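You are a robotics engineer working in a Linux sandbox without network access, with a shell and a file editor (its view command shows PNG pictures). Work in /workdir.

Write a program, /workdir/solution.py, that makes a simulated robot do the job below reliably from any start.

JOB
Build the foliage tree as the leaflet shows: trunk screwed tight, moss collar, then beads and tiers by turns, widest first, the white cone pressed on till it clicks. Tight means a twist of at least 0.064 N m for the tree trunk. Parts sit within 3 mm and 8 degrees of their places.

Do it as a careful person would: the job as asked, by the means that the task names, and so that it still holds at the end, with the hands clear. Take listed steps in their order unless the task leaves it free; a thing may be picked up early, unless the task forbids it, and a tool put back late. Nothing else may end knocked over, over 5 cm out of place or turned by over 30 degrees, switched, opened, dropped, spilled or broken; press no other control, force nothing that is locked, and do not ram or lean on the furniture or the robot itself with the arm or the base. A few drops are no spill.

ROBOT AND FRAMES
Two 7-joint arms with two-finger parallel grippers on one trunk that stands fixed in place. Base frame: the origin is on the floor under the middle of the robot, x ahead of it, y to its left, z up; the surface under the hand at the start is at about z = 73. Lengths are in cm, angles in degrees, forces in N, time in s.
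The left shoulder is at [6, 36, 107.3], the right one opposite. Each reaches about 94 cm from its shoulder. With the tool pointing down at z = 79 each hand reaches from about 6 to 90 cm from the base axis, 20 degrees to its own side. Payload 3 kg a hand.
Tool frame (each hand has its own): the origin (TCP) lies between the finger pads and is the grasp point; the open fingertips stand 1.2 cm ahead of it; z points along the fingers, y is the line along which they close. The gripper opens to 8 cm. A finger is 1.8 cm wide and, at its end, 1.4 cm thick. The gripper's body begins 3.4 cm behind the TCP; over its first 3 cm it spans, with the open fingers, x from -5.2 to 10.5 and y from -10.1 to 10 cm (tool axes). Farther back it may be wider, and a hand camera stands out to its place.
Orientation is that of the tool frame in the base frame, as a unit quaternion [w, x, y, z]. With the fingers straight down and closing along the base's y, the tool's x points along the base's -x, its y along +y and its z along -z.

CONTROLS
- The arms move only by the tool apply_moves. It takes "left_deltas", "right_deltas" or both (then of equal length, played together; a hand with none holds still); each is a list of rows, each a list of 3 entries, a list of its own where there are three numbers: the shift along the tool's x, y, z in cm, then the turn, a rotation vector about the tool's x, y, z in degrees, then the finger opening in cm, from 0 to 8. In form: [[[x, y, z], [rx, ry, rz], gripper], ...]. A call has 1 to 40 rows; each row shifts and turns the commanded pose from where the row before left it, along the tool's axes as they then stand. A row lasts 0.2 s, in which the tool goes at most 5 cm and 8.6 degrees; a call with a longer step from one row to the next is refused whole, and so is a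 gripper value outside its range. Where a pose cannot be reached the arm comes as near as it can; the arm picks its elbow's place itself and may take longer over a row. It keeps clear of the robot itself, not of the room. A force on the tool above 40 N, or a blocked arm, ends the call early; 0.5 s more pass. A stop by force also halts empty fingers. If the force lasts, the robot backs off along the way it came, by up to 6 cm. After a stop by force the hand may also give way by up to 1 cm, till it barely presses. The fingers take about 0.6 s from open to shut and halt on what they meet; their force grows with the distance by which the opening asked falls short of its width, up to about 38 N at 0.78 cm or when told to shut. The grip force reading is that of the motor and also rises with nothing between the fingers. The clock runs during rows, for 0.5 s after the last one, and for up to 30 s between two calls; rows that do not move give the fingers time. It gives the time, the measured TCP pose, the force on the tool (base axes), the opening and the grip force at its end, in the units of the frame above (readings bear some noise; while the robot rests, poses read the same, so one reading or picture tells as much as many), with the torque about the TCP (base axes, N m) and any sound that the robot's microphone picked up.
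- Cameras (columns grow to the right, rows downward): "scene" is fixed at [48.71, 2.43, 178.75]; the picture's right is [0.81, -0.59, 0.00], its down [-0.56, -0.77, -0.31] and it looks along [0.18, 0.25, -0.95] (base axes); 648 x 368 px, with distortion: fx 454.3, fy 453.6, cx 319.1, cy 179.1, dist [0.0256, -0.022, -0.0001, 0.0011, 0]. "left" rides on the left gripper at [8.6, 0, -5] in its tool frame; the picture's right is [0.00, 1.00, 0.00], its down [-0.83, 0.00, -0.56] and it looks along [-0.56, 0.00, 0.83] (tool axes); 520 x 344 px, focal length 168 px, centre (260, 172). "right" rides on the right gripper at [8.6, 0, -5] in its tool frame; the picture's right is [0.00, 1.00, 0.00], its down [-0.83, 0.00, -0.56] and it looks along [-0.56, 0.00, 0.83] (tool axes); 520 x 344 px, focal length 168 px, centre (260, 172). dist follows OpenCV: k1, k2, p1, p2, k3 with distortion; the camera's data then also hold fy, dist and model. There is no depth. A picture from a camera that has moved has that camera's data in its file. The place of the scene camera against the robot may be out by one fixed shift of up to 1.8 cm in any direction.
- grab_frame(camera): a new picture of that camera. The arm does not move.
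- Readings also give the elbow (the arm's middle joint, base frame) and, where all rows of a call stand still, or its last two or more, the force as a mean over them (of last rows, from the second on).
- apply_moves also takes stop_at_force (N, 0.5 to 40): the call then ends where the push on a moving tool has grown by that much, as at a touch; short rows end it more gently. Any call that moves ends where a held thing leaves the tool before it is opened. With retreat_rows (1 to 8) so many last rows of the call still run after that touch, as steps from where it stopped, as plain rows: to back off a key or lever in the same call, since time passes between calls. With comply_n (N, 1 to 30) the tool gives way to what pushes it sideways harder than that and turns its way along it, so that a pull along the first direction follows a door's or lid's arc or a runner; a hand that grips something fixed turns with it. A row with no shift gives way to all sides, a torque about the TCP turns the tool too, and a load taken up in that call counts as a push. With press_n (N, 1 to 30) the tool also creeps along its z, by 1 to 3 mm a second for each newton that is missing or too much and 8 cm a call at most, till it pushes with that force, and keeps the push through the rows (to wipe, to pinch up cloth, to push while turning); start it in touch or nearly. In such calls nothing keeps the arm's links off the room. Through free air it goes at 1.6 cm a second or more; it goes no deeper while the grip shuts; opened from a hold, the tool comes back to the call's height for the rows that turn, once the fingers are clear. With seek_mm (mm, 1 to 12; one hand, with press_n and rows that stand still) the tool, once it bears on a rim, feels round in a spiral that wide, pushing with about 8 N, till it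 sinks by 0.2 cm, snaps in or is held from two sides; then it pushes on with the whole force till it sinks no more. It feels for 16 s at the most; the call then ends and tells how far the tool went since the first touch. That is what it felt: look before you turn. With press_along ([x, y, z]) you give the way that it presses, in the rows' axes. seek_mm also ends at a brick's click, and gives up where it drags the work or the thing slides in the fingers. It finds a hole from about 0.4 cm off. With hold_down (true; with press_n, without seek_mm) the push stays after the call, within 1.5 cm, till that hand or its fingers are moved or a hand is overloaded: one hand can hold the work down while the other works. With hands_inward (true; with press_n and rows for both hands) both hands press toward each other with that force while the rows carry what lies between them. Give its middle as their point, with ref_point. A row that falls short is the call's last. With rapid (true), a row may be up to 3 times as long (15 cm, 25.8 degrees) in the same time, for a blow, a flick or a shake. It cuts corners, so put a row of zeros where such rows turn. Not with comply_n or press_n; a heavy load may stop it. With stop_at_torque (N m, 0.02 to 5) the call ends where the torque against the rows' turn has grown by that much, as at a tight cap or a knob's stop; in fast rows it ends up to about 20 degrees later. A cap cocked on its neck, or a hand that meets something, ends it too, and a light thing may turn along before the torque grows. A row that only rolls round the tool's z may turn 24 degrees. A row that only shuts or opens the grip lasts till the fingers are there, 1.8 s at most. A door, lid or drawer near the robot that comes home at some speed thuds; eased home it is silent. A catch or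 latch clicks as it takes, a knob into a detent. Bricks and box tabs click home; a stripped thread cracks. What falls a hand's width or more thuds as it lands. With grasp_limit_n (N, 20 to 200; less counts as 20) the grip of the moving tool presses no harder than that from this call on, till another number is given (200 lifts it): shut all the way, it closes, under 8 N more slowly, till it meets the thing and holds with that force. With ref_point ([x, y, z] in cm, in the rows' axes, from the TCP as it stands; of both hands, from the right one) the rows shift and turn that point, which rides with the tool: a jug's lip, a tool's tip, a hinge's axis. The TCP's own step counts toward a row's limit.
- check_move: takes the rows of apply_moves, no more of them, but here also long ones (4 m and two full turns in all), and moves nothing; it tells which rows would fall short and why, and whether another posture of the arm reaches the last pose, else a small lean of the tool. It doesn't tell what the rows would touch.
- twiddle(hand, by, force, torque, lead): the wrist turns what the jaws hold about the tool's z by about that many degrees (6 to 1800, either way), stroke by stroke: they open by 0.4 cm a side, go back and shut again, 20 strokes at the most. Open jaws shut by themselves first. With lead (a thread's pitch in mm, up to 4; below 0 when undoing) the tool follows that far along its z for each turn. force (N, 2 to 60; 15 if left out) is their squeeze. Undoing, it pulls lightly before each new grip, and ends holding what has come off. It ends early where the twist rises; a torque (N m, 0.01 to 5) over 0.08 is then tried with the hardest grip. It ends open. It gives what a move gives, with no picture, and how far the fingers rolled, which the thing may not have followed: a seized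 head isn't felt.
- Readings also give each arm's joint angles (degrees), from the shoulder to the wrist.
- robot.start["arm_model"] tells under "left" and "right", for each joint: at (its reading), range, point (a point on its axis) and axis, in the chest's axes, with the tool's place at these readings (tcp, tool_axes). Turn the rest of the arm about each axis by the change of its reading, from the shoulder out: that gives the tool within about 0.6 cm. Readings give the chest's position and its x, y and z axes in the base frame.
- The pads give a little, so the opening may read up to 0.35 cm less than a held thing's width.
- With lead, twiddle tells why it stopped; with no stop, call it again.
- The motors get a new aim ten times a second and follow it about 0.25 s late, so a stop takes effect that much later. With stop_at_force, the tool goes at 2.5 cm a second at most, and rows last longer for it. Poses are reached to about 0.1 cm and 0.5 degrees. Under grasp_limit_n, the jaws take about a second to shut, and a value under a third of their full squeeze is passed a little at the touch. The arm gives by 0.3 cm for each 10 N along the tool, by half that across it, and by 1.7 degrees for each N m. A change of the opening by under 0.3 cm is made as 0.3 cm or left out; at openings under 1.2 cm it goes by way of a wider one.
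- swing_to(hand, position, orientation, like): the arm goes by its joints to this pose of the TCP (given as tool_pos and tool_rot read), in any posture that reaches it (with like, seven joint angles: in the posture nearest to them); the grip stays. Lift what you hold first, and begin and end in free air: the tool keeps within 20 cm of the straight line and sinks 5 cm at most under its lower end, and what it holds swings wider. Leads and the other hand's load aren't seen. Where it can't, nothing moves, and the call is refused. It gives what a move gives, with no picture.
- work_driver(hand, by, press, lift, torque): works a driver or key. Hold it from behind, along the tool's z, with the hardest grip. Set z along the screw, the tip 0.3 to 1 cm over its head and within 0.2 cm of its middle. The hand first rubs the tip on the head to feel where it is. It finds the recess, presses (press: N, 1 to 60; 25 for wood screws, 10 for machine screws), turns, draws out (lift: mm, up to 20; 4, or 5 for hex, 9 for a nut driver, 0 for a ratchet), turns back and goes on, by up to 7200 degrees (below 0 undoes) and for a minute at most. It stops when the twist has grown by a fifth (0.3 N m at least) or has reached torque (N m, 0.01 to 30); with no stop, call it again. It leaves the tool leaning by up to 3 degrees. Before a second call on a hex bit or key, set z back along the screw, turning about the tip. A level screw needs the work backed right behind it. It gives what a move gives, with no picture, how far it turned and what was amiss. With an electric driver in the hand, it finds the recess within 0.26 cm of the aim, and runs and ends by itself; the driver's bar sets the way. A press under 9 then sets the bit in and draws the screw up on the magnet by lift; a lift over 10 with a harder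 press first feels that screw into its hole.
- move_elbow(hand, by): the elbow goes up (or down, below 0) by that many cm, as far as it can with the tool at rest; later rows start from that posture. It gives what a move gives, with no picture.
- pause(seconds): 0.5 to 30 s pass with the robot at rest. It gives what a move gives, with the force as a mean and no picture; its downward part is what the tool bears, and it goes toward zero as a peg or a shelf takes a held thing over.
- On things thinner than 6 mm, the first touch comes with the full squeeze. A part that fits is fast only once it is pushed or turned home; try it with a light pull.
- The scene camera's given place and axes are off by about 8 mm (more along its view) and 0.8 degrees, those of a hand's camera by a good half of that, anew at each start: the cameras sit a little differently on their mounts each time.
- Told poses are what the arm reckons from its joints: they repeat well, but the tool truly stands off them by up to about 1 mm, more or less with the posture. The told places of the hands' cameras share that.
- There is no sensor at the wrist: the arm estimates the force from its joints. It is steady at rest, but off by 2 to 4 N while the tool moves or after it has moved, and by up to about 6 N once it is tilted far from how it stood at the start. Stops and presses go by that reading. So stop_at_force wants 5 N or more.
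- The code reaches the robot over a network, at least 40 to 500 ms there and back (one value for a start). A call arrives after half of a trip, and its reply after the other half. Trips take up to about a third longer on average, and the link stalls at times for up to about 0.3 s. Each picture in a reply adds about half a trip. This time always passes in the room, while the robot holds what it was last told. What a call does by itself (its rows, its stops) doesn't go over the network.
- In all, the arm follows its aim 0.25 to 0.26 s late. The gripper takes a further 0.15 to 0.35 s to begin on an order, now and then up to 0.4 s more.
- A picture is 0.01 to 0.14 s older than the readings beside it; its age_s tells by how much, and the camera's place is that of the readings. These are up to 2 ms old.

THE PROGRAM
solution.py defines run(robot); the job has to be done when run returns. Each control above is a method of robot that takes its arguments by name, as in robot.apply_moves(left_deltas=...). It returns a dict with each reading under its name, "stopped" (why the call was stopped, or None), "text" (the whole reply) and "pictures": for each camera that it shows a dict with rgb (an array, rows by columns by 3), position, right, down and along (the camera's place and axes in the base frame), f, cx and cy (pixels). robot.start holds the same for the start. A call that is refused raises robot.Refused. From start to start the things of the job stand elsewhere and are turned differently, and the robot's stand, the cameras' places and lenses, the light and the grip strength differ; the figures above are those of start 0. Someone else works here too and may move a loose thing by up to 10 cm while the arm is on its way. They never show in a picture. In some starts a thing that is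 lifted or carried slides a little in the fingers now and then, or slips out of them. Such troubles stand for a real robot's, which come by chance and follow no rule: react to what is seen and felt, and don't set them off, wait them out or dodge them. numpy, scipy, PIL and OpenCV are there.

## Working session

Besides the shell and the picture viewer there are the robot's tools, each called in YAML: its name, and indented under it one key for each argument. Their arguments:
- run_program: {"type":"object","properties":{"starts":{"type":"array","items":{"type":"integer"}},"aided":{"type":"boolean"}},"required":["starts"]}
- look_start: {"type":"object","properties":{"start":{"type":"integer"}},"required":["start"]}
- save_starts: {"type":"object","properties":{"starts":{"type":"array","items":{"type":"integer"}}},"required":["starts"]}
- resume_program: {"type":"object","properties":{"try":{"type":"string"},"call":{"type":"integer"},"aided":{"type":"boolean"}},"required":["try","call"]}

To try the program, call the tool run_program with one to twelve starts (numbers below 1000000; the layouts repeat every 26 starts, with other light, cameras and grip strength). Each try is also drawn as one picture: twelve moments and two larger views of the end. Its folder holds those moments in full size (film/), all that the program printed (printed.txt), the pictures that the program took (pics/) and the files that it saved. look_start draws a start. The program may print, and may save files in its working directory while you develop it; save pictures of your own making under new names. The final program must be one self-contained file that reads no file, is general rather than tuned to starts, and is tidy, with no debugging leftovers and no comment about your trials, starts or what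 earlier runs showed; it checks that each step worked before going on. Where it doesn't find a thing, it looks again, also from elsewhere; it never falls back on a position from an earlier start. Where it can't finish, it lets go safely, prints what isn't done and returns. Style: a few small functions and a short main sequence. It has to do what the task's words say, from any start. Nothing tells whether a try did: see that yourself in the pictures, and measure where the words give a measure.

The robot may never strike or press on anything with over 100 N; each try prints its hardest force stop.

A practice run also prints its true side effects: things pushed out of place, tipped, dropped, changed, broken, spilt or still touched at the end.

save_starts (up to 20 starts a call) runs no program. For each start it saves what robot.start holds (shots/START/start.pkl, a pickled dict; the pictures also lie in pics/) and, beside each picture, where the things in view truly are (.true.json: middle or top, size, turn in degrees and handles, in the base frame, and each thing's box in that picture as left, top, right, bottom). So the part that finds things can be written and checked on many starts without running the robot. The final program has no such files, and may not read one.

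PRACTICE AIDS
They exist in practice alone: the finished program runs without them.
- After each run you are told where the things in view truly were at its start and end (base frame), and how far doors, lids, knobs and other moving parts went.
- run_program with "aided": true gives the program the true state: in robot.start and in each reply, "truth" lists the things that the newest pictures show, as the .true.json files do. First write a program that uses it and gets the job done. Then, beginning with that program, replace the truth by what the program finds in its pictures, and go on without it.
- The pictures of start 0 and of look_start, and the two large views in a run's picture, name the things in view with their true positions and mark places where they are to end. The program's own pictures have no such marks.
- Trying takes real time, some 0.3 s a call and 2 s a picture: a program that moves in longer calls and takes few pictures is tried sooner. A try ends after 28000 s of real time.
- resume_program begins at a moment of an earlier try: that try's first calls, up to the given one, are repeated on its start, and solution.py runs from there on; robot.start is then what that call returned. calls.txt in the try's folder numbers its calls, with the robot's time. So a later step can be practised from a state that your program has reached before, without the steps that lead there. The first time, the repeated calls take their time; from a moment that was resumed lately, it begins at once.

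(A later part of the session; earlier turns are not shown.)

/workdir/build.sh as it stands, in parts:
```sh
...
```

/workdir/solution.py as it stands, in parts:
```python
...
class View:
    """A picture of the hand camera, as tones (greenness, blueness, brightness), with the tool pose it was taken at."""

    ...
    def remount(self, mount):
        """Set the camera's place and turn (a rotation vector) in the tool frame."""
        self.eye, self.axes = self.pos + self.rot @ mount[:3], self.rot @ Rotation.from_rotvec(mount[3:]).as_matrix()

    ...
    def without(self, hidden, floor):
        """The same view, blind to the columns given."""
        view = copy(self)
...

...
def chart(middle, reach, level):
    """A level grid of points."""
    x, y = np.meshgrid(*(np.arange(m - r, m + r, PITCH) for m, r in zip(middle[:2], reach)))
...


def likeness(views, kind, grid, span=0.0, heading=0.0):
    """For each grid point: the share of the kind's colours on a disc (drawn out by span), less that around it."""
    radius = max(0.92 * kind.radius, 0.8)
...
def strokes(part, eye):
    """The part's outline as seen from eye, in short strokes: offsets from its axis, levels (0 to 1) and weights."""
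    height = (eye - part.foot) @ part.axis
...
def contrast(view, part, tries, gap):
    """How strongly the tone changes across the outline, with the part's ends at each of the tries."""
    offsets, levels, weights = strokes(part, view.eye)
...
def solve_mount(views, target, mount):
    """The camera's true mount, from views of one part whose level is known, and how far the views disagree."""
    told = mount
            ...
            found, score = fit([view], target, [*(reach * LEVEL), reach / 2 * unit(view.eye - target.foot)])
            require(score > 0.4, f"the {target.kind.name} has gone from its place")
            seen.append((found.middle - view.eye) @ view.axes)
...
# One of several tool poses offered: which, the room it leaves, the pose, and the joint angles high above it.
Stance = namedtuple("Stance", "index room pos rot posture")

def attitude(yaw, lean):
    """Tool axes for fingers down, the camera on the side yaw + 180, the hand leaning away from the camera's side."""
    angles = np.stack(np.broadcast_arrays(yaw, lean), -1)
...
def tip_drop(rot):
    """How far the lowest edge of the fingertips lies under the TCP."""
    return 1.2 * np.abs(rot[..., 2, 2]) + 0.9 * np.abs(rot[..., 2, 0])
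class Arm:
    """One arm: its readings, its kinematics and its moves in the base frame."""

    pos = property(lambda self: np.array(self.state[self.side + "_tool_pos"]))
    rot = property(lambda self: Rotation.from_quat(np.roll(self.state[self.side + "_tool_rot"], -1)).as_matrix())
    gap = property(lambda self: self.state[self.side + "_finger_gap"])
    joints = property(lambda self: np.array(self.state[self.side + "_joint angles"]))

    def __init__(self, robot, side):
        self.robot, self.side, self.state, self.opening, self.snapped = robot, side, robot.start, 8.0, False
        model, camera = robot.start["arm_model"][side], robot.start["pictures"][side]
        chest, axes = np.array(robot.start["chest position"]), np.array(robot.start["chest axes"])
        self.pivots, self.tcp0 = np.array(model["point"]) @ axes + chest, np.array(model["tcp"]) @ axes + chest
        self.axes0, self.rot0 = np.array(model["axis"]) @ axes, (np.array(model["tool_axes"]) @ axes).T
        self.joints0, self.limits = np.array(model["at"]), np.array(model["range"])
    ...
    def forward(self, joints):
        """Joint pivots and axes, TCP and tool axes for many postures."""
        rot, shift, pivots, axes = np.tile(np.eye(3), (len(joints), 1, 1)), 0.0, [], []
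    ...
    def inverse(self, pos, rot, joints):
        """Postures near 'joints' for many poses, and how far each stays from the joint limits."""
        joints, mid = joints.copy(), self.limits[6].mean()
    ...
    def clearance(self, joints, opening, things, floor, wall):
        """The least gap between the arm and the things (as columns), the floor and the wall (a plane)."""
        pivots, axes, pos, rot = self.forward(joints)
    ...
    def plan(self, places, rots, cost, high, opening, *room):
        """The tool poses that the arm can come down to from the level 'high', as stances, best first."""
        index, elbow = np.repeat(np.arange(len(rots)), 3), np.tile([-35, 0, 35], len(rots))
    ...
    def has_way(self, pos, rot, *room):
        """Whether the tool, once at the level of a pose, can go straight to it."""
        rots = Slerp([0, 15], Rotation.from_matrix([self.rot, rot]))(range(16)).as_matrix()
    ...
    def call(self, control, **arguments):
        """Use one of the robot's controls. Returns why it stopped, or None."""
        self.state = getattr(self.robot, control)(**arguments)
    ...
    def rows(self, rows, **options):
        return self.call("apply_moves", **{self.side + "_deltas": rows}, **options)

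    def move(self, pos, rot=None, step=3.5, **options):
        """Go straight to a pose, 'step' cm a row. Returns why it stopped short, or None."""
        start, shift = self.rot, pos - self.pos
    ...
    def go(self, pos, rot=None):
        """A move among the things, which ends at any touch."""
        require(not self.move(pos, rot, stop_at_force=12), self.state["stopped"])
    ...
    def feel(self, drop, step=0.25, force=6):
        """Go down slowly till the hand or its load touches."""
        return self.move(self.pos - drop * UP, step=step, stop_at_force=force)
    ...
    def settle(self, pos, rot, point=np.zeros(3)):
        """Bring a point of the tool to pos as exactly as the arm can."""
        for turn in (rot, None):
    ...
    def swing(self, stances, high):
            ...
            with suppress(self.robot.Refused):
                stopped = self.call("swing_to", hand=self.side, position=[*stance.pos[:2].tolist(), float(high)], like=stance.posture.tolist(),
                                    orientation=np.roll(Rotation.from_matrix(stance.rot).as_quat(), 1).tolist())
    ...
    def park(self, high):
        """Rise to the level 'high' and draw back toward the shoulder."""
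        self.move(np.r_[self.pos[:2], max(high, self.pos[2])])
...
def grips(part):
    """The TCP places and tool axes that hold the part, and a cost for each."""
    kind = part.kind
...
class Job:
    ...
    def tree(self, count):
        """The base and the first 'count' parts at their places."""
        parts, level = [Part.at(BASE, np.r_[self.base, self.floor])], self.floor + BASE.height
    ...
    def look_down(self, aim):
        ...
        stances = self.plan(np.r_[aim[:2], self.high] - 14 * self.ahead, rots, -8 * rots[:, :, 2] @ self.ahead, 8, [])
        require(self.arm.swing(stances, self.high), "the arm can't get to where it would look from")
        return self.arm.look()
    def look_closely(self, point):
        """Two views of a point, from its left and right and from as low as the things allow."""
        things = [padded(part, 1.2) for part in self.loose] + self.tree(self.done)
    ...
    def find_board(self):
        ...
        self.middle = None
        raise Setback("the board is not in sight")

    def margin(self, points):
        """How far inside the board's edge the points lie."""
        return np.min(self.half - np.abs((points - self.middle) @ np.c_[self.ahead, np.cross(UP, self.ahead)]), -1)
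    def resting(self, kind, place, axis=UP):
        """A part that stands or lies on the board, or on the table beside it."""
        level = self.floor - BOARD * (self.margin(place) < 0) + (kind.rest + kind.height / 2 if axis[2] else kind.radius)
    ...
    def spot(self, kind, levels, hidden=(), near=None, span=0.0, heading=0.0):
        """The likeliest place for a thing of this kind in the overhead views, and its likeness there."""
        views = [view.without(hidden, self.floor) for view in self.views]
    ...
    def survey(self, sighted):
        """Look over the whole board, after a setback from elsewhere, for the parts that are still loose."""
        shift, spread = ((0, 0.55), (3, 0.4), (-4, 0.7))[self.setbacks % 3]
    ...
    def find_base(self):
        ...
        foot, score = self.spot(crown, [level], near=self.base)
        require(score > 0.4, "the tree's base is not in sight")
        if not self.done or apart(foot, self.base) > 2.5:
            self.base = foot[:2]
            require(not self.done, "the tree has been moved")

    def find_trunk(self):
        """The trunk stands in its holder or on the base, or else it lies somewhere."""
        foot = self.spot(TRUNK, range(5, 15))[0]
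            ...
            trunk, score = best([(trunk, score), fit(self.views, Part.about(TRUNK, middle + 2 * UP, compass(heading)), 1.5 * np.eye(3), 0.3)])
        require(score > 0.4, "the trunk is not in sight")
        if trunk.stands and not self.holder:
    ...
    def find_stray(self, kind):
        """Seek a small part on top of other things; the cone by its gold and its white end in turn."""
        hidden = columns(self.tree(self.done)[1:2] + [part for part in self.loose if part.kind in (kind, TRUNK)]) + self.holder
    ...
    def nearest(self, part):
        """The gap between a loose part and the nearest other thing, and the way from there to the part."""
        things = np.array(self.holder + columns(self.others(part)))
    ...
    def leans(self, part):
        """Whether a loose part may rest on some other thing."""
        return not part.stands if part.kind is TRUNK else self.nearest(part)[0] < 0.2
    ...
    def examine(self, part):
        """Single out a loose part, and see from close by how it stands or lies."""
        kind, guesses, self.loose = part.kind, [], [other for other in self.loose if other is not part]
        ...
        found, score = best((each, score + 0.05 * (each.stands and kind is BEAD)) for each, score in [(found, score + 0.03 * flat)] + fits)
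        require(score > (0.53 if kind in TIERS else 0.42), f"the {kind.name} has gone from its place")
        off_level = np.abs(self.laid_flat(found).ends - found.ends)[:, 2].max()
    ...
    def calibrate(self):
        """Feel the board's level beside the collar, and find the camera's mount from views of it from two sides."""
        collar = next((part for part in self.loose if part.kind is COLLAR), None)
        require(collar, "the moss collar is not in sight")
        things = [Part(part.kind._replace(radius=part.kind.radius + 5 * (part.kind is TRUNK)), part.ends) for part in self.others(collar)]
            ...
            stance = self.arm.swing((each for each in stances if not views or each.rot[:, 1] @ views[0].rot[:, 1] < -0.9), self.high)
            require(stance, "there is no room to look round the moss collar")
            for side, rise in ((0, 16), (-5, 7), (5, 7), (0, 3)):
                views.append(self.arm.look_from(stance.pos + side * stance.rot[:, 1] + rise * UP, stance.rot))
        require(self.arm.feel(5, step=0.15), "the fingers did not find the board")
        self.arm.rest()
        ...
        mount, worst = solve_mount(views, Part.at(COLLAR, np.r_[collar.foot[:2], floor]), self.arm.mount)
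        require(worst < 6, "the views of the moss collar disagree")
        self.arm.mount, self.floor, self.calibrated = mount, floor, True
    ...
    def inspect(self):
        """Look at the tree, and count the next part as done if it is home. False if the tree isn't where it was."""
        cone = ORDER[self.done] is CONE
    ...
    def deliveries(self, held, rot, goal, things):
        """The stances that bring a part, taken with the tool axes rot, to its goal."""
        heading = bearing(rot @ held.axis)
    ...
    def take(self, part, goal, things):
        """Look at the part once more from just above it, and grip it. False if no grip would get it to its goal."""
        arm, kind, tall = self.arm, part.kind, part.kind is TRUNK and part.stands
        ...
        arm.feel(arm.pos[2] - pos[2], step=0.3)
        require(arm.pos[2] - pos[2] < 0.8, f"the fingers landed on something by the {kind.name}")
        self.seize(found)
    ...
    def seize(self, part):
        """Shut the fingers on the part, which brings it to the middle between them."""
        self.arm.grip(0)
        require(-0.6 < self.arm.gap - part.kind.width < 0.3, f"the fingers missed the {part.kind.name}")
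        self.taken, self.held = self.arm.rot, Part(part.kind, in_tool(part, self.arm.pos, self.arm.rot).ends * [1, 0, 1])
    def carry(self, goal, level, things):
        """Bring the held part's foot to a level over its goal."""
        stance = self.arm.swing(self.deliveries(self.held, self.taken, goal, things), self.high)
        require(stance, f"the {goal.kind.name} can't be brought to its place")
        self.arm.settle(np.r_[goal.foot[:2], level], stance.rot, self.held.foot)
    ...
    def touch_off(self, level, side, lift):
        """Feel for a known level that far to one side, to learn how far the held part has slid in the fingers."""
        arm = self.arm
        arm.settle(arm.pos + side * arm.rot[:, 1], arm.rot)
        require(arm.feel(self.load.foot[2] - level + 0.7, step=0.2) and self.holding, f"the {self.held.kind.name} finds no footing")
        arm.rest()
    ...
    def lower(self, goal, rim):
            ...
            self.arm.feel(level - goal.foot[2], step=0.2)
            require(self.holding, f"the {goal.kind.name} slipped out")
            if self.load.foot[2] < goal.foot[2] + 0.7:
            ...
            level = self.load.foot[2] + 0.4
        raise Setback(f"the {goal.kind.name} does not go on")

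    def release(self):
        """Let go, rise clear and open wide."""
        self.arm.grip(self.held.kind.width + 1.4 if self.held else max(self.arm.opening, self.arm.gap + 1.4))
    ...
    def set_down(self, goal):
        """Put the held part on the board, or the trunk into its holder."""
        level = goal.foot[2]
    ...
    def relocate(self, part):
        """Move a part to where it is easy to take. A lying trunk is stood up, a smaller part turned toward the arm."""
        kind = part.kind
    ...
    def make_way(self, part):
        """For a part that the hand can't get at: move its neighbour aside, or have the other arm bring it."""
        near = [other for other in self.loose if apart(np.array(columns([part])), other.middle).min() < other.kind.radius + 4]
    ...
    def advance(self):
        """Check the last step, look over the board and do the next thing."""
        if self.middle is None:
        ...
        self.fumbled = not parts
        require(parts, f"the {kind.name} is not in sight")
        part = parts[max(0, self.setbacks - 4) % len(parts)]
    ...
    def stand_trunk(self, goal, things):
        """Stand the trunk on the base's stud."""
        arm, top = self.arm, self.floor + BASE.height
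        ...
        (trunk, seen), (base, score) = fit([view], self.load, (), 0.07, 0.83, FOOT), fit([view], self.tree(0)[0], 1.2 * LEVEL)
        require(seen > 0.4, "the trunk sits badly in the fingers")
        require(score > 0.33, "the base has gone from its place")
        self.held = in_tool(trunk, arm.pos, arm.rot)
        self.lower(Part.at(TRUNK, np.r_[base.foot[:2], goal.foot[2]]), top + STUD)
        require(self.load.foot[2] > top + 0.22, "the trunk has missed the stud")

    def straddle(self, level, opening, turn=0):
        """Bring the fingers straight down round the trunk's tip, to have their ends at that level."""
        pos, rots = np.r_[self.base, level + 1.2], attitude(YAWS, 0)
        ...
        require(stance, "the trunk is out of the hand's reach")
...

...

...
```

```bash
cd /workdir; cp -r src src_024b
cat > src/a_head.py <<'EOF'
"""Builds the foliage tree with the left arm, guided by that hand's camera. Lengths are in cm, angles in degrees.

Each round checks the last step at the tree, looks over the board afresh and does the next thing, so a part that has
slipped out or been moved is simply found again. Parts that the growing tree would shield are first set aside.
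"""
from collections import namedtuple
from contextlib import suppress
from copy import copy
from itertools import islice, product

import cv2
import numpy as np
from scipy.optimize import least_squares
from scipy.spatial.transform import Rotation, Slerp
from scipy.stats import qmc

UP = np.array([0.0, 0.0, 1.0])
LEVEL = np.eye(3)[:2]


class Setback(Exception):
    """A step that went wrong; a fresh look at the board may mend it."""


class OutOfReach(Setback):
    """The arm has no posture for what is wanted."""


def require(condition, complaint):
    if not condition:
        raise Setback(complaint)


def best(findings):
    """Of findings that end in a score, the best one."""
    return max(findings, key=lambda finding: finding[-1])


def unit(vector):
    return vector / np.linalg.norm(vector)


def bearing(vector):
    return np.degrees(np.arctan2(vector[1], vector[0]))


def compass(bearings):
    """Level unit vectors."""
    angles = np.radians(bearings)
    return np.stack([np.cos(angles), np.sin(angles), 0 * angles], -1)


def turning(start, end):
    """The least rotation that takes one direction to another."""
    return Rotation.align_vectors(end, start)[0].as_matrix()


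def apart(a, b):
    """Distance seen from above."""
    return np.linalg.norm(a[..., :2] - b[..., :2], axis=-1)


# ------------------------------------------------------------------------------------------------------------ the kit

# All parts are round. rest: how high the foot (of a tier, its hub's) stands over the board; width: between the
# fingers; tips: the fingertips' level over the foot; profile: (radius, level) along the part's surface.
Kind = namedtuple("Kind", "name colours radius height rest width tips profile")


def drum(radius, height):
    """The profile of a ring with bevelled edges."""
    return (0, 0), (radius - 0.17, 0), (radius, 0.17), (radius, height - 0.17), (radius - 0.17, height), (0, height)


def tier(name, colour, radius, rest):
    return Kind(name + " tier", (colour,), radius, 1.4, rest, 2.85, 0.8, ((1.4, 1.35), (0.86, 1.35), (0.86, 0.4)))


BASE = Kind("base", ("grey", "lime", "brown"), 5.6, 4.0, 0, 11.2, 0, ((0, 0), (4.45, 0), (5.7, 3.5), (5.4, 4), (0, 4)))
TRUNK = Kind("trunk", ("brown",), 0.8, 15.2, 0, 1.6, 11.4,
             ((0, 0), (0.76, 0), (0.76, 13.85), (0.62, 14), (0.36, 14), (0.36, 15.1), (0.26, 15.2), (0, 15.2)))
TIP, FOOT = ((0.76, 11.5),) + TRUNK.profile[2:], ((0, 0), (0.66, 0), (0.76, 0.1), (0.76, 2))  # the trunk's ends
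COLLAR = Kind("moss collar", ("lime",), 2.7, 1.0, 0, 5.25, 0.2, drum(2.7, 1.0))
BEAD = Kind("bead", ("brown",), 1.3, 1.2, 0, 2.6, 0.2, drum(1.3, 1.2))
TIERS = (tier("widest", "green", 7.5, 0.9), tier("wide", "teal", 6.4, 0.3), tier("middle", "green", 5.3, 0.9),
         tier("narrow", "teal", 4.3, 0.3), tier("narrowest", "green", 3.3, 0.8))
CROWN = TIERS[0]._replace(colours=("green", "teal", "brown"))
CONE = Kind("white cone", ("gold",), 1.05, 4.2, 0, 2.1, 0.2,
            ((0, 0), (0.9, 0), (1, 0.1), (1, 3.3), (0.6, 4.1), (0, 4.2)))
ORDER = (TRUNK, COLLAR) + tuple(kind for each in TIERS for kind in (BEAD, each)) + (CONE,)
TABLE = 73.0  # about; the board's true level is felt
BOARD, HOLDER, STUD, SHOULDER = 1.1, 3.0, 1.4, 14.0  # heights; the last is where the trunk narrows to a pin


class Part(namedtuple("Part", "kind ends")):
    """A part with the middles of its foot and top."""

    foot = property(lambda self: self.ends[0])
    middle = property(lambda self: self.ends.mean(0))
    axis = property(lambda self: unit(self.ends[1] - self.ends[0]))
    stands = property(lambda self: self.axis[2] > 0.7)

    @classmethod
    def at(cls, kind, foot, axis=UP):
        return cls(kind, foot + np.outer([0, kind.height], axis))

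    @classmethod
    def about(cls, kind, middle, axis):
        return cls.at(kind, middle - kind.height / 2 * axis, axis)

    def in_tool(self, pos, rot):
        return Part(self.kind, (self.ends - pos) @ rot)

    def padded(self, wider, higher=0.0):
        return Part(self.kind._replace(radius=self.kind.radius + wider), self.ends + higher * UP)

    def short_of(self, part):
        """A tier that another part lies on or against is in the fingers' way only as far out as that part."""
        excess = self.kind.radius - max(apart(self.foot, part.middle) - 0.8, 1.5)
        return self.padded(-excess) if self.kind in TIERS and excess > 0 else self


def columns(parts):
    """Upright cylinders (x, y, radius, top) that cover the parts. A tier's leaves lie lower than its hub."""
    return [(x, y, part.kind.radius, z - 0.6 * (part.kind.rest > 0) + part.kind.radius * (not part.stands))
            for part in parts for x, y, z in np.linspace(*part.ends[::-1], 1 if part.stands else 8)]


EOF
cat > src/b_vision.py <<'EOF'
# ------------------------------------------------------------------------------------------------------------- vision

# Tones (see View) less that of the board's wood.
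COLOURS = {"wood": (0, 0, 0.02), "shade": (0.06, 0.05, -0.3), "table": (1.05, 0.49, -0.16), "lime": (1, -0.4, -0.03),
           "green": (0.8, 0, -0.32), "teal": (1.5, 0.2, -0.12), "grey": (0.36, 0.22, -0.08),
           "brown": (-0.35, 0, -0.42), "gold": (-0.45, -0.5, -0.26)}
WOOD = np.array([-0.36, -0.28, 2.58])
PITCH = 0.25
SCATTER = np.r_[np.zeros((1, 5)), 2 * qmc.Halton(5, scramble=False).random(1500) - 1]


class View:
    """A picture of the hand camera, as tones (greenness, blueness, brightness), with the tool pose it was taken at."""

    def __init__(self, picture, pos, rot, mount):
        red, green, blue = np.log(cv2.GaussianBlur(picture["rgb"].astype(np.float32), (0, 0), 0.6) + 12).T
        self.tone = np.ascontiguousarray(np.array([3 * (green - red), blue - green, green / 2]).T)
        self.focal, self.centre = picture["f"], np.array([picture["cx"], picture["cy"]]) - 0.5
        self.pos, self.rot, self.colour = pos, rot, None
        self.remount(mount)
        self.open = np.ones(self.tone.shape[:2], np.float32)
        self.open[int(self.project(pos + rot @ [1.3, 0, 1.6])[1]):] = 0  # the fingers

    def remount(self, mount):
        """Set the camera's place and turn (a rotation vector) in the tool frame."""
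        self.eye, self.axes = self.pos + self.rot @ mount[:3], self.rot @ Rotation.from_rotvec(mount[3:]).as_matrix()

    def project(self, points):
        seen = (points - self.eye) @ self.axes
        return (self.focal * seen[..., :2] / seen[..., 2:].clip(0.1) + self.centre).astype(np.float32)

    def read(self, image, points):
        return cv2.remap(image, self.project(points), None, cv2.INTER_LINEAR)

    def without(self, hidden, floor):
        """The same view, blind to the columns given."""
        view = copy(self)
        view.open = self.open.copy()
        for x, y, radius, top in hidden:
            rims = np.concatenate([[x, y, z] + (radius + 0.5) * compass(np.arange(0, 360, 24)) for z in (floor, top)])
            cv2.fillConvexPoly(view.open, cv2.convexHull(self.project(rims).astype(np.int32)), 0)
        return view

    def name_colours(self, wood):
        self.colour = np.argmin([np.sum((self.tone - wood - tone) ** 2, 2) for tone in COLOURS.values()], 0)

    def shows(self, colours):
        """Where the colours show. In dull light plain brown looks much like shade."""
        weights = [1 if name in colours else 0.35 * (name == "shade" and colours == ("brown",)) for name in COLOURS]
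        return np.float32(weights)[self.colour] * self.open


def chart(middle, reach, level):
    """A level grid of points."""
    x, y = np.meshgrid(*(np.arange(m - r, m + r, PITCH) for m, r in zip(middle[:2], reach)))
    return np.dstack([x, y, np.full_like(x, level)])


def wood_patch(view, grid):
    """The outline (a rectangle's corners) and the tone of the largest patch of light wood on the grid, or None."""
    tone = view.read(view.tone, grid)
    warm = (tone @ [1, 2, 0] < 0.1) & (tone[..., 2] > 2.3) & (view.read(view.open, grid) > 0.9)
    patches = cv2.connectedComponents(cv2.morphologyEx(np.uint8(warm), cv2.MORPH_OPEN, np.ones((5, 5))))[1]
    wood = (np.linalg.norm((tone - WOOD) * [1, 1, 0.3], axis=2) < 0.33) & (patches > 0)
    patch = patches == np.bincount(patches[wood], minlength=1).argmax()
    if np.sum(patch & wood) * PITCH ** 2 < 300:
        return None
    glare = tone[patch] @ [-1 / 3, 0, 2]
    unclipped = tone[patch][glare <= max(5.55, np.percentile(glare, 20))]
    return cv2.boxPoints(cv2.minAreaRect(np.float32(grid[patch][:, :2]))), np.median(unclipped, 0)


def likeness(views, kind, grid, span=0.0, heading=0.0):
    """For each grid point: the share of the kind's colours on a disc (drawn out by span), less that around it."""
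    radius = max(0.92 * kind.radius, 0.8)
    x, y = (chart((0, 0), [span + radius + 2] * 2, 0)[1:, 1:, :2] @ compass([heading, heading + 90])[:, :2].T).T
    out = np.hypot((np.abs(x) - span).clip(0), y).T - radius
    seen = sum(view.read(view.open, grid) for view in views)
    share = sum(view.read(view.shows(kind.colours), grid) for view in views) / np.maximum(seen, min(2, len(views)))
    inside, around = out < 0, (out > 0.3) & (out < 1.6)
    return cv2.filter2D(share, -1, inside / inside.sum() - around / around.sum())


def is_home(views, part, wood):
    """Whether the part shows beside the trunk where it should be. Its tone tells it from the part under it."""
    radius, sides = (0.95, np.arange(0, 51, 10)) if part.kind is CONE else (1.05, np.arange(30, 81, 10))
    rims = (radius * compass(bearing(view.eye - part.foot) + np.array([sides, -sides])) for view in views)
    tones = [view.read(view.tone, part.foot + 0.9 * UP + rim) for view, rim in zip(views, rims)]
    greenness, blueness, _ = np.median(tones, (0, 1, 2)) - wood
    return greenness > 0.6 if part.kind in TIERS else greenness < 0.38 if part.kind is BEAD else blueness < -0.1


def strokes(part, eye):
    """The part's outline as seen from eye, in short strokes: offsets from its axis, levels (0 to 1) and weights."""
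    height = (eye - part.foot) @ part.axis
    out = eye - part.foot - height * part.axis
    profile, along = np.array(part.kind.profile, float), np.linspace(0, 1, 7)
    rise = np.diff(profile, axis=0)
    # A band of the surface faces the eye where swing * cos(angle) + lift > 0.
    swing = rise[:, 1] * np.linalg.norm(out)
    lift = -rise[:, 0] * (height - profile[:-1, 1]) - rise[:, 1] * profile[:-1, 0]
    lines, weights = [], []
    for i, (radius, level) in enumerate(profile[:-1]):
        for angle in (np.arange(8 if i else 0)[:, None] + along) * np.pi / 4:
            before, after = swing[i - 1:i + 1, None] * np.cos(angle[1:] - np.pi / 48) + lift[i - 1:i + 1, None] > 0
            lines.append(np.broadcast_arrays(radius, level, angle))
            weights.append(((before | after) if part.kind in TIERS else (before ^ after)) * radius * np.pi / 4)
        pieces = int(1 + np.hypot(*rise[i]) / 2) if swing[i] > abs(lift[i]) else 0
        for share, side in product((np.arange(pieces)[:, None] + along) / max(pieces, 1), (-1, 1)):
            lines.append([*(profile[i] + share[:, None] * rise[i]).T, np.full(7, side * np.arccos(-lift[i] / swing[i]))])
            weights.append(np.full(6, np.hypot(*rise[i]) / pieces))
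    shown = np.sum(weights, 1) > 0
    radius, level, angle = np.array(lines)[shown].transpose(1, 0, 2)[..., None]
    offsets = radius * (np.cos(angle) * unit(out) + np.sin(angle) * np.cross(part.axis, unit(out)))
    return offsets, level / part.kind.height, np.array(weights)[shown] / np.sum(weights)


def contrast(view, part, tries, gap):
    """How strongly the tone changes across the outline, with the part's ends at each of the tries."""
    offsets, levels, weights = strokes(part, view.eye)
    along = np.diff(view.project(part.foot + levels * (part.ends[1] - part.foot) + offsets), axis=1).reshape(-1, 2)
    across = np.float32(gap * along[:, ::-1] * [1, -1] / (np.linalg.norm(along, axis=1, keepdims=True) + 1e-6))
    offsets, levels = ((a[:, 1:] + a[:, :-1]).reshape(-1, a.shape[2]) / 2 for a in (offsets, levels))
    pixels = view.project(tries[:, :1] + levels * (tries[:, 1:] - tries[:, :1]) + offsets)
    one, other = (cv2.remap(view.tone, side, None, cv2.INTER_LINEAR, borderMode=cv2.BORDER_REPLICATE)
                  for side in (pixels + across, pixels - across))
    step = (one - other).reshape(len(tries), *weights.shape, 3)
    step *= weights[..., None] / np.sqrt(np.linalg.norm(step, axis=3, keepdims=True) + 1e-3)
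    return np.linalg.norm(step.sum(2), axis=2).sum(1)


def fit(views, part, shifts=(), tilt=0.0, pivot=0.5, profile=None):
    """Shift and tilt (up to that slope) the part till its outline lies on the views' edges. Returns it and a score."""
    kind, across = part.kind, np.linalg.svd([part.axis])[2][1:]
    ways = np.array([np.outer([1, 1], way) for way in shifts]
                    + [np.outer([-pivot, 1 - pivot], tilt * kind.height * way) for way in across if tilt])
    part = Part(kind._replace(profile=profile or kind.profile), part.ends)
    for spread, gap, count in ((1, 2.2, 300 * len(ways)), (0.3, 1.5, 400), (0.1, 1.5, 200), (0.03, 1.5, 200)):
        tries = part.ends + spread * np.tensordot(SCATTER[:count, :len(ways)], ways, 1)
        score = np.mean([contrast(view, part, tries, gap) for view in views], 0)
        part = Part(part.kind, tries[score.argmax()])
    return Part.about(kind, part.middle, part.axis), score.max()


def solve_mount(views, target, mount):
    """The camera's true mount, from views of one part whose level is known, and how far the views disagree."""
    told, seen = mount, np.zeros((len(views), 3))

    def misfit(guess):
        for each in views:
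            each.remount(guess[:6])
        due = np.array([(np.r_[guess[6:], target.middle[2]] - each.eye) @ each.axes for each in views])
        range_due, range_seen = (np.linalg.norm(points, axis=1, keepdims=True) for points in (due, seen))
        return np.r_[np.ravel(due / range_due - seen / range_seen) / 0.002, np.log(range_due / range_seen)[:, 0] / 0.01,
                     (guess[:6] - told) / np.repeat([0.5, 0.008], 3)]

    for reach in (1.2, 0.3, 0.15):
        for i, view in enumerate(views):
            found, score = fit([view], target, [*(reach * LEVEL), reach / 2 * unit(view.eye - target.foot)])
            require(score > 0.4, f"the {target.kind.name} has gone from its place")
            seen[i] = (found.middle - view.eye) @ view.axes
        solution = least_squares(misfit, np.r_[mount, target.foot[:2]], loss="soft_l1").x
        mount, worst = solution[:6], np.abs(misfit(solution)).max()
        target = Part.at(target.kind, np.r_[solution[6:], target.foot[2]])
    return mount, worst


EOF
cat > src/c_motion.py <<'EOF'
# ------------------------------------------------------------------------------------------------------------- motion

# Balls that cover the arm. Forearm: along it from the wrist, sideways, radius. Hand: tool x, y, z, radius.
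FOREARM = np.array([(0, 0, 5.6), (0, 4, 5.6), (0, 7.5, 5.6), (-5, 9.5, 3.5), (-9, 9, 3.5), (-13, 8.5, 3.5),
                    (-18, 5, 5), (-22, 0, 6), (-28, 0, 6), (-34, 0, 6)], float)
HAND = np.array([(0, 0, -24.5, 4.8), (0, 0, -20.7, 5), (0, 0, -16, 4.8), (0, 0, -13.5, 4.8), (0, 6.5, -13.5, 2.5),
                 (9.6, 0, -6.6, 2.2), (6, 0, -8.2, 1.5)]
                + [(0, y, z, r) for y in (-8, -5, -2, 2, 5, 8) for z, r in ((-5.7, 2.6), (-8, 3.2))])
YAWS = np.arange(-180, 180, 12.0)

# One of several tool poses offered: which, the room it leaves, the pose, and the joint angles high above it.
Stance = namedtuple("Stance", "index room pos rot posture")


def attitude(yaw, lean):
    """Tool axes for fingers down, the camera on the side yaw + 180, the hand leaning away from the camera's side."""
    angles = np.stack(np.broadcast_arrays(yaw, lean), -1)
    return Rotation.from_euler("ZY", angles, degrees=True).as_matrix() @ np.diag([-1.0, 1.0, -1.0])


def tip_drop(rot):
    """How far the lowest edge of the fingertips lies under the TCP."""
    return 1.2 * np.abs(rot[..., 2, 2]) + 0.9 * np.abs(rot[..., 2, 0])


def grips(part):
    """The TCP places and tool axes that hold the part, and a cost for each."""
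    kind = part.kind
    if part.stands:
        choices, sink, up = (YAWS, np.arange(-20, 41, 10), [kind.tips]), 0, part.axis
    else:
        along, sink, up = np.arange(kind.tips + 1.4, kind.tips / 3, -1.5), min(kind.radius - 0.2, 0.8), UP
        choices = bearing(part.axis) + np.array([0, 180]), np.arange(-30, 51, 10), along
    yaw, lean, along = (each.ravel() for each in np.meshgrid(*choices))
    places = part.foot + np.outer(along, part.axis) + np.outer(tip_drop(attitude(yaw, lean)) - sink, up)
    rots = turning(UP, up) @ attitude(yaw, lean)
    return places, rots, 0.025 * np.abs(lean - (0 if kind is TRUNK else 15)) - 0.05 * along + 12 * np.abs(rots[:, 2, 1])


class Arm:
    """One arm: its readings, its kinematics and its moves in the base frame."""

    pos = property(lambda self: np.array(self.state[self.side + "_tool_pos"]))
    rot = property(lambda self: Rotation.from_quat(np.roll(self.state[self.side + "_tool_rot"], -1)).as_matrix())
    gap = property(lambda self: self.state[self.side + "_finger_gap"])
    joints = property(lambda self: np.array(self.state[self.side + "_joint angles"]))

    def __init__(self, robot, side):
        self.robot, self.side, self.state, self.opening, self.snapped = robot, side, robot.start, 8.0, False
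        model, camera = robot.start["arm_model"][side], robot.start["pictures"][side]
        chest, axes = np.array(robot.start["chest position"]), np.array(robot.start["chest axes"])
        self.pivots, self.tcp0 = np.array(model["point"]) @ axes + chest, np.array(model["tcp"]) @ axes + chest
        self.axes0, self.rot0 = np.array(model["axis"]) @ axes, (np.array(model["tool_axes"]) @ axes).T
        self.joints0, self.limits = np.array(model["at"]), np.array(model["range"])
        self.shoulder = self.pivots[1]
        turn = Rotation.from_matrix(self.rot.T @ np.transpose([camera[axis] for axis in ("right", "down", "along")]))
        self.mount = np.r_[(camera["position"] - self.pos) @ self.rot, turn.as_rotvec()]

    def forward(self, joints):
        """Joint pivots and axes, TCP and tool axes for many postures."""
        rot, shift, pivots, axes = np.tile(np.eye(3), (len(joints), 1, 1)), 0.0, [], []
        for pivot, axis, angle in zip(self.pivots, self.axes0, np.radians(joints - self.joints0).T):
            pivots.append(rot @ pivot + shift)
            axes.append(rot @ axis)
            rot = rot @ Rotation.from_rotvec(angle[:, None] * axis).as_matrix()
            shift = pivots[-1] - rot @ pivot
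        return np.stack(pivots, 1), np.stack(axes, 1), rot @ self.tcp0 + shift, rot @ self.rot0

    def inverse(self, pos, rot, joints):
        """Postures near 'joints' for many poses, and how far each stays from the joint limits."""
        joints, mid = joints.copy(), self.limits[6].mean()
        for _ in range(16):
            pivots, axes, at, turned = self.forward(joints)
            miss = np.c_[(pos - at) / 20, Rotation.from_matrix(rot @ turned.swapaxes(1, 2)).as_rotvec()]
            jac = np.concatenate([np.cross(axes, at[:, None] - pivots) / 20, axes], 2)
            step = (jac @ np.linalg.solve(jac.swapaxes(1, 2) @ jac + 0.002 * np.eye(6), miss[..., None]))[..., 0]
            joints += np.degrees(step / np.maximum(1, 2 * np.abs(step).max(1, keepdims=True)))
            joints[:, 3] = joints[:, 3].clip(30, 170)
            joints[:, 6] = (joints[:, 6] - mid + 180) % 360 - 180 + mid
        spare = np.minimum(joints - self.limits[:, 0], self.limits[:, 1] - joints).min(1)
        spare = np.minimum(spare, 1.5 * (joints[:, 3] - 33))
        return joints, np.where(np.linalg.norm(miss, axis=1) < 0.005, spare, -99)

    def clearance(self, joints, opening, things, floor, wall):
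        """The least gap between the arm and the things (as columns), the floor and the wall (a plane)."""
        pivots, axes, pos, rot = self.forward(joints)
        along = axes[:, 4] * np.sign(np.sum(axes[:, 4] * (pivots[:, 4] - pivots[:, 3]), 1))[:, None]
        fingers = [(0, s * (opening / 2 + y), z, r) for s in (-1, 1) for y, z, r in ((0.7, 0, 1), (1.6, -2.2, 1.2))]
        hand, things = np.r_[HAND, fingers], np.array(things or [(0, 0, 0, 0)])
        balls = np.concatenate([pivots[:, None, 4] + FOREARM[:, :2] @ np.stack([along, -axes[:, 5]], 1),
                                pos[:, None] + hand[:, :3] @ rot.swapaxes(1, 2)], 1)
        out, over = apart(balls[:, :, None], things) - things[:, 2], balls[:, :, None, 2] - things[:, 3]
        gap = (np.hypot(out.clip(0), over.clip(0)) + np.maximum(out, over).clip(None, 0)).min(2)
        gap[:, :-4] = np.minimum(gap[:, :-4], balls[:, :-4, 2] - floor + 1)
        gap = np.minimum(gap, balls @ wall[:3] + wall[3]) - np.r_[FOREARM[:, 2], hand[:, 3]]
        return np.minimum(gap[:, :-4].min(1), 1 + 3 * gap[:, -4:].min(1))  # the fingers need less room

    def plan(self, places, rots, cost, high, opening, room):
        """The tool poses that the arm can come down to from the level 'high', as stances, best first."""
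        index, elbow = np.repeat(np.arange(len(rots)), 3), np.tile([-35, 0, 35], len(rots))
        pos, rot, sense = places[index], rots[index], self.axes0[0, 2]
        heading, seed = bearing((pos - self.shoulder).T), np.tile([0.0, 45, 0, 90, 0, 40, 0], (len(index), 1))
        seed[:, 0], seed[:, 2] = sense * heading - 0.7 * elbow, elbow
        seed[:, 6] = sense * (heading + 90 - bearing(rot[:, :, 1].T))
        low, spare_low = self.inverse(pos, rot, seed)
        above, spare = self.inverse(np.c_[pos[:, :2], np.full(len(pos), high)], rot, low)
        spare, gap = np.minimum(spare, spare_low), self.clearance(low, opening, *room)
        score = (np.minimum(gap, 3) + 0.1 * np.minimum(gap, 5) + 0.04 * np.minimum(spare, 25) - cost[index]
                 - 0.008 * np.abs(low[:, 2]) - 0.001 * np.abs(above - self.joints).max(1))
        return [Stance(index[i], gap[i], pos[i], rot[i], above[i])
                for i in np.argsort(-score) if spare[i] > 8 and gap[i] > 0.4]

    def has_way(self, pos, rot, room):
        """Whether the tool, once at the level of a pose, can go straight to it."""
        rots = Slerp([0, 15], Rotation.from_matrix([self.rot, rot]))(range(16)).as_matrix()
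        joints, spare = self.inverse(np.linspace([*self.pos[:2], pos[2]], pos, 16), rots, np.tile(self.joints, (16, 1)))
        smooth = np.abs(np.diff(joints, axis=0)).max() < 20
        return smooth and spare.min() > 10 and self.clearance(joints, self.gap, *room).min() > 1

    def call(self, control, **arguments):
        """Use one of the robot's controls. Returns why it stopped, or None."""
        self.state = getattr(self.robot, control)(**arguments)
        self.snapped |= "snap" in self.state["text"]
        return self.state["stopped"]

    def rows(self, rows, **options):
        return self.call("apply_moves", **{self.side + "_deltas": rows}, **options)

    def move(self, pos, rot=None, step=3.5, **options):
        """Go straight to a pose, 'step' cm a row. Returns why it stopped short, or None."""
        start, shift = self.rot, pos - self.pos
        turn = Rotation.from_matrix(start.T @ (start if rot is None else rot)).as_rotvec()
        n = int(max(1, np.ceil(np.linalg.norm(shift) / step), np.ceil(np.degrees(np.linalg.norm(turn)) / 7)))
        rows = [[((start @ Rotation.from_rotvec(turn * i / n).as_matrix()).T @ shift / n).tolist(),
                 np.degrees(turn / n).tolist(), float(self.opening)] for i in range(n)]
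        return next(filter(None, (self.rows(rows[i:i + 40], **options) for i in range(0, n, 40))), None)

    def go(self, pos, rot=None, force=12):
        """A move among the things, which ends at any touch."""
        require(not self.move(pos, rot, stop_at_force=force), self.state["stopped"])

    def rise(self, level):
        require(self.pos[2] > level - 1 or not self.move(np.r_[self.pos[:2], level]), self.state["stopped"])

    def feel(self, drop, step=0.25, force=6):
        """Go down slowly till the hand or its load touches."""
        return self.move(self.pos - drop * UP, step=step, stop_at_force=force)

    def rest(self):
        self.call("pause", seconds=0.5)

    def settle(self, pos, rot, point=(0, 0, 0)):
        """Bring a point of the tool to pos as exactly as the arm can."""
        for turn in (rot, None):
            self.go(pos - (self.rot if turn is None else turn) @ point, turn)
            self.rest()
            if apart(self.pos + self.rot @ point, pos) < 0.07:
                break

    def swing(self, stances, high):
        """Go, at the level 'high', to over the first stance that there is a way to. Returns that stance, or None."""
        for stance in islice(stances, 20):
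            self.rise(high)
            quaternion = np.roll(Rotation.from_matrix(stance.rot).as_quat(), 1)
            with suppress(self.robot.Refused):
                stopped = self.call("swing_to", hand=self.side, position=np.r_[stance.pos[:2], high].tolist(),
                                    orientation=quaternion.tolist(), like=stance.posture.tolist())
                require(not stopped, stopped)
                return stance
        return None

    def park(self, high):
        """Rise to the level 'high' and draw back toward the shoulder."""
        self.move(np.r_[self.pos[:2], max(high, self.pos[2])])
        self.move(self.shoulder + [38, np.copysign(6, self.shoulder[1]), 1])

    def grip(self, opening):
        self.opening = min(opening, 8)
        self.rows([[[0, 0, 0], [0, 0, 0], float(self.opening)]])

    def look(self):
        self.rest()
        return View(self.robot.grab_frame(camera=self.side)["pictures"][self.side], self.pos, self.rot, self.mount)

    def look_from(self, pos, rot):
        self.go(pos, rot)
        return self.look()


EOF
cat > src/d_job.py <<'EOF'
# ------------------------------------------------------------------------------------------------------------ looking


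class Bench:
    """What is known of the board, the tree and the loose parts, and the looks that find it out."""

    high = property(lambda self: self.floor + 29)
    shoulder = property(lambda self: self.floor + BASE.height + SHOULDER)
    pin = property(lambda self: self.floor + BASE.height + TRUNK.height)
    seat = property(lambda self: self.tree(self.done + 1)[-1])
    edges = property(lambda self: np.c_[self.ahead, np.cross(UP, self.ahead)])

    def __init__(self, robot):
        self.robot, self.arm, self.idle = robot, Arm(robot, "left"), Arm(robot, "right")
        self.done, self.setbacks, self.calibrated = 0, 0, False  # parts on the tree; setbacks in a row
        self.home, self.ahead = self.arm.shoulder, LEVEL[0]
        self.floor, self.wall = TABLE + BOARD, np.array([0, 0, 0, 99])  # the board's level; the leaflet's plane
        self.middle = self.half = self.wood = self.base = None
        self.views, self.loose, self.holder = [], [], []

    def tree(self, count):
        """The base and the first 'count' parts at their places."""
        parts, level = [Part.at(BASE, np.r_[self.base, self.floor])], self.floor + BASE.height
        for kind in ORDER[:count]:
            parts.append(Part.at(kind, np.r_[self.base, level]))
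            level += kind.height * (kind is not TRUNK)
        return parts

    def others(self, part=None):
        return [other for other in self.loose if other is not part] + self.tree(self.done)

    def room(self, things):
        return self.holder + columns(things), self.floor, self.wall

    def plan(self, places, rots, cost, opening, things):
        return self.arm.plan(np.broadcast_to(places, (len(rots), 3)), rots, cost, self.high, opening, self.room(things))

    def margin(self, points):
        """How far inside the board's edge the points lie."""
        return np.min(self.half - np.abs((points - self.middle) @ self.edges), -1)

    def resting(self, kind, place, axis=UP):
        """A part that stands or lies on the board, or on the table beside it."""
        rise = kind.rest + kind.height / 2 if axis[2] else kind.radius
        return Part.about(kind, np.r_[place[:2], self.floor - BOARD * (self.margin(place) < 0) + rise], axis)

    def laid_flat(self, part):
        return self.resting(part.kind, part.middle, UP if part.stands else compass(bearing(part.axis)))

    def nearest(self, part):
        """The gap between a loose part and the nearest other thing, and the way from there to the part."""
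        things = np.array(self.holder + columns(self.others(part)))
        gaps = (apart(np.array(columns([part]))[:, None], things) - things[:, 2]).min(0) - part.kind.radius
        return gaps.min(), compass(bearing(part.foot[:2] - things[gaps.argmin(), :2]))

    def leans(self, part):
        """Whether a loose part may rest on some other thing."""
        return not part.stands if part.kind is TRUNK else self.nearest(part)[0] < 0.2

    def look_down(self, aim):
        rots = attitude(YAWS, 30)
        stances = self.plan(np.r_[aim[:2], self.high] - 14 * self.ahead, rots, -8 * rots[:, :, 2] @ self.ahead, 8, [])
        require(self.arm.swing(stances, self.high), "the arm can't get to where it would look from")
        return self.arm.look()

    def look_closely(self, point):
        """Two views of a point, from its left and right and from as low as the things allow."""
        things = [part.padded(1.2, 1.2) for part in self.loose] + self.tree(self.done)
        for rise, lean in product(range(0, 24, 4), (15, 35)):
            rots = attitude(YAWS, lean)
            sweep = [self.plan(point + rise * UP + rots @ [0, side, -4], rots, -8 * rots[:, :, 2] @ self.ahead, 8, things)
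                     for side in (-4, 0, 4)]
            sweep = [[stance for stance in stances if stance.room > 1.5] for stances in sweep]
            clear = set.intersection(*({stance.index for stance in stances} for stances in sweep))
            stance = self.arm.swing((stance for stance in sweep[0] if stance.index in clear), self.high)
            if stance:
                return [self.arm.look_from(stance.pos + side * stance.rot[:, 1], stance.rot) for side in (0, 8)]
        raise OutOfReach("the arm can't get to where it would look from")

    def find_board(self):
        """Seek the board ahead and to either side, till it is seen from over its middle. The leaflet is behind it."""
        for aim in self.home + [(66, -10, 0), (66, -45, 0), (60, 25, 0)]:
            for _ in range(3):
                patch = wood_patch(self.look_down(aim), chart(aim, (40, 60), self.floor))
                if not patch:
                    break
                corners, self.wood = patch
                short, long = sorted(np.diff(corners[:3], axis=0), key=np.linalg.norm)
                middle, self.ahead = np.r_[corners.mean(0), 0], np.r_[unit(short) * np.sign(short[0]), 0]
                if apart(aim, middle) < 4:
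                    self.middle, self.half = middle, np.linalg.norm([short, long], axis=1) / 2
                    normal, foot = 0.45 * UP - 0.89 * self.ahead, middle + (self.half[0] + 2) * self.ahead
                    self.wall = np.r_[normal, -normal @ (foot + (self.floor - 1) * UP)]
                    return
                aim = middle
        raise Setback("the board is not in sight")

    def spot(self, kind, levels, hidden=(), near=None, **shape):
        """The likeliest place for a thing of this kind in the overhead views, and its likeness there."""
        views = [view.without(hidden, self.floor) for view in self.views]
        grid = chart(self.middle, np.abs(self.edges[:2]) @ self.half + 12, self.floor)
        score = np.mean([likeness(views, kind, grid + level * UP, **shape) for level in levels], 0)
        ground = kind._replace(colours={"table", "wood", "gold"} - set(kind.colours))
        score = np.where(self.margin(grid) > 0, score, np.minimum(score, -likeness(views, ground, grid, **shape)) - 0.1)
        rivals = [other for other in self.loose if (other.kind in TIERS) == (kind in TIERS)]
        score -= sum(apart(grid, other.foot) < other.kind.radius + 0.7 for other in rivals)
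        score -= (grid @ self.wall[:3] + self.wall[3] < 1) | (near is not None and apart(grid, near) > 11)
        return grid.reshape(-1, 3)[score.argmax()], score.max()

    def survey(self, sighted):
        """Look over the whole board, after a setback from elsewhere, for the parts that are still loose."""
        shift, spread = ((0, 0.55), (3, 0.4), (-4, 0.7))[self.setbacks % 3]
        middle, along = self.middle + shift * self.ahead, spread * self.half[1] * self.edges[:, 1]
        self.views, self.loose = [self.look_down(middle + side * along) for side in (0, 1, -1)], []
        for view in self.views:
            view.name_colours(self.wood)
        if not sighted:
            self.find_base()
        if not self.done:
            self.find_trunk()
        hidden = columns(self.others()) + self.holder
        for kind in sorted(ORDER[max(1, self.done):], key=lambda kind: -kind.radius):
            foot, score = self.spot(kind, [1.2 if kind in TIERS else 0.7], hidden)
            if score > (0.2 if kind is CONE and self.margin(foot) > 0 else 0.32):
                self.loose.append(self.resting(kind, foot))
                hidden += [(*foot[:2], 0.8, self.floor + 2)] * (kind in TIERS)
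            elif kind not in TIERS:
                self.find_stray(kind)

    def find_base(self):
        crown, level = (CROWN, 6.5) if TIERS[0] in ORDER[:self.done] else (BASE, 3.7)
        foot, score = self.spot(crown, [level], near=self.base)
        require(score > 0.4, "the tree's base is not in sight")
        if not self.done or apart(foot, self.base) > 2.5:
            self.base = foot[:2]
            require(not self.done, "the tree has been moved")

    def find_trunk(self):
        """The trunk stands in its holder or on the base, or else it lies somewhere."""
        foot = self.spot(TRUNK, range(5, 15))[0]
        on_base = apart(foot, self.base) < BASE.radius
        trunk, score = fit(self.views, Part.at(TRUNK, foot + on_base * (BASE.height + 0.3) * UP), 1.5 * LEVEL)
        if score < 0.55:
            heading, middle, _ = best((heading, *self.spot(TRUNK, [1, 2.5], span=7, heading=heading))
                                      for heading in range(0, 180, 10))
            lying = Part.about(TRUNK, middle + 2 * UP, compass(heading))
            trunk, score = best([(trunk, score), fit(self.views, lying, 1.5 * np.eye(3), 0.3)])
        require(score > 0.4, "the trunk is not in sight")
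        if trunk.stands and not self.holder:
            self.holder = [(*foot[:2], 3, self.floor + HOLDER)]
        self.loose.append(trunk)

    def find_stray(self, kind):
        """Seek a small part on top of other things; the cone by its gold and its white end in turn."""
        known = self.tree(self.done)[1:2] + [part for part in self.loose if part.kind in (kind, TRUNK)]
        look, levels = kind, np.arange(0, self.seat.foot[2] - self.floor + 1.5)
        if kind is CONE and self.setbacks % 2:
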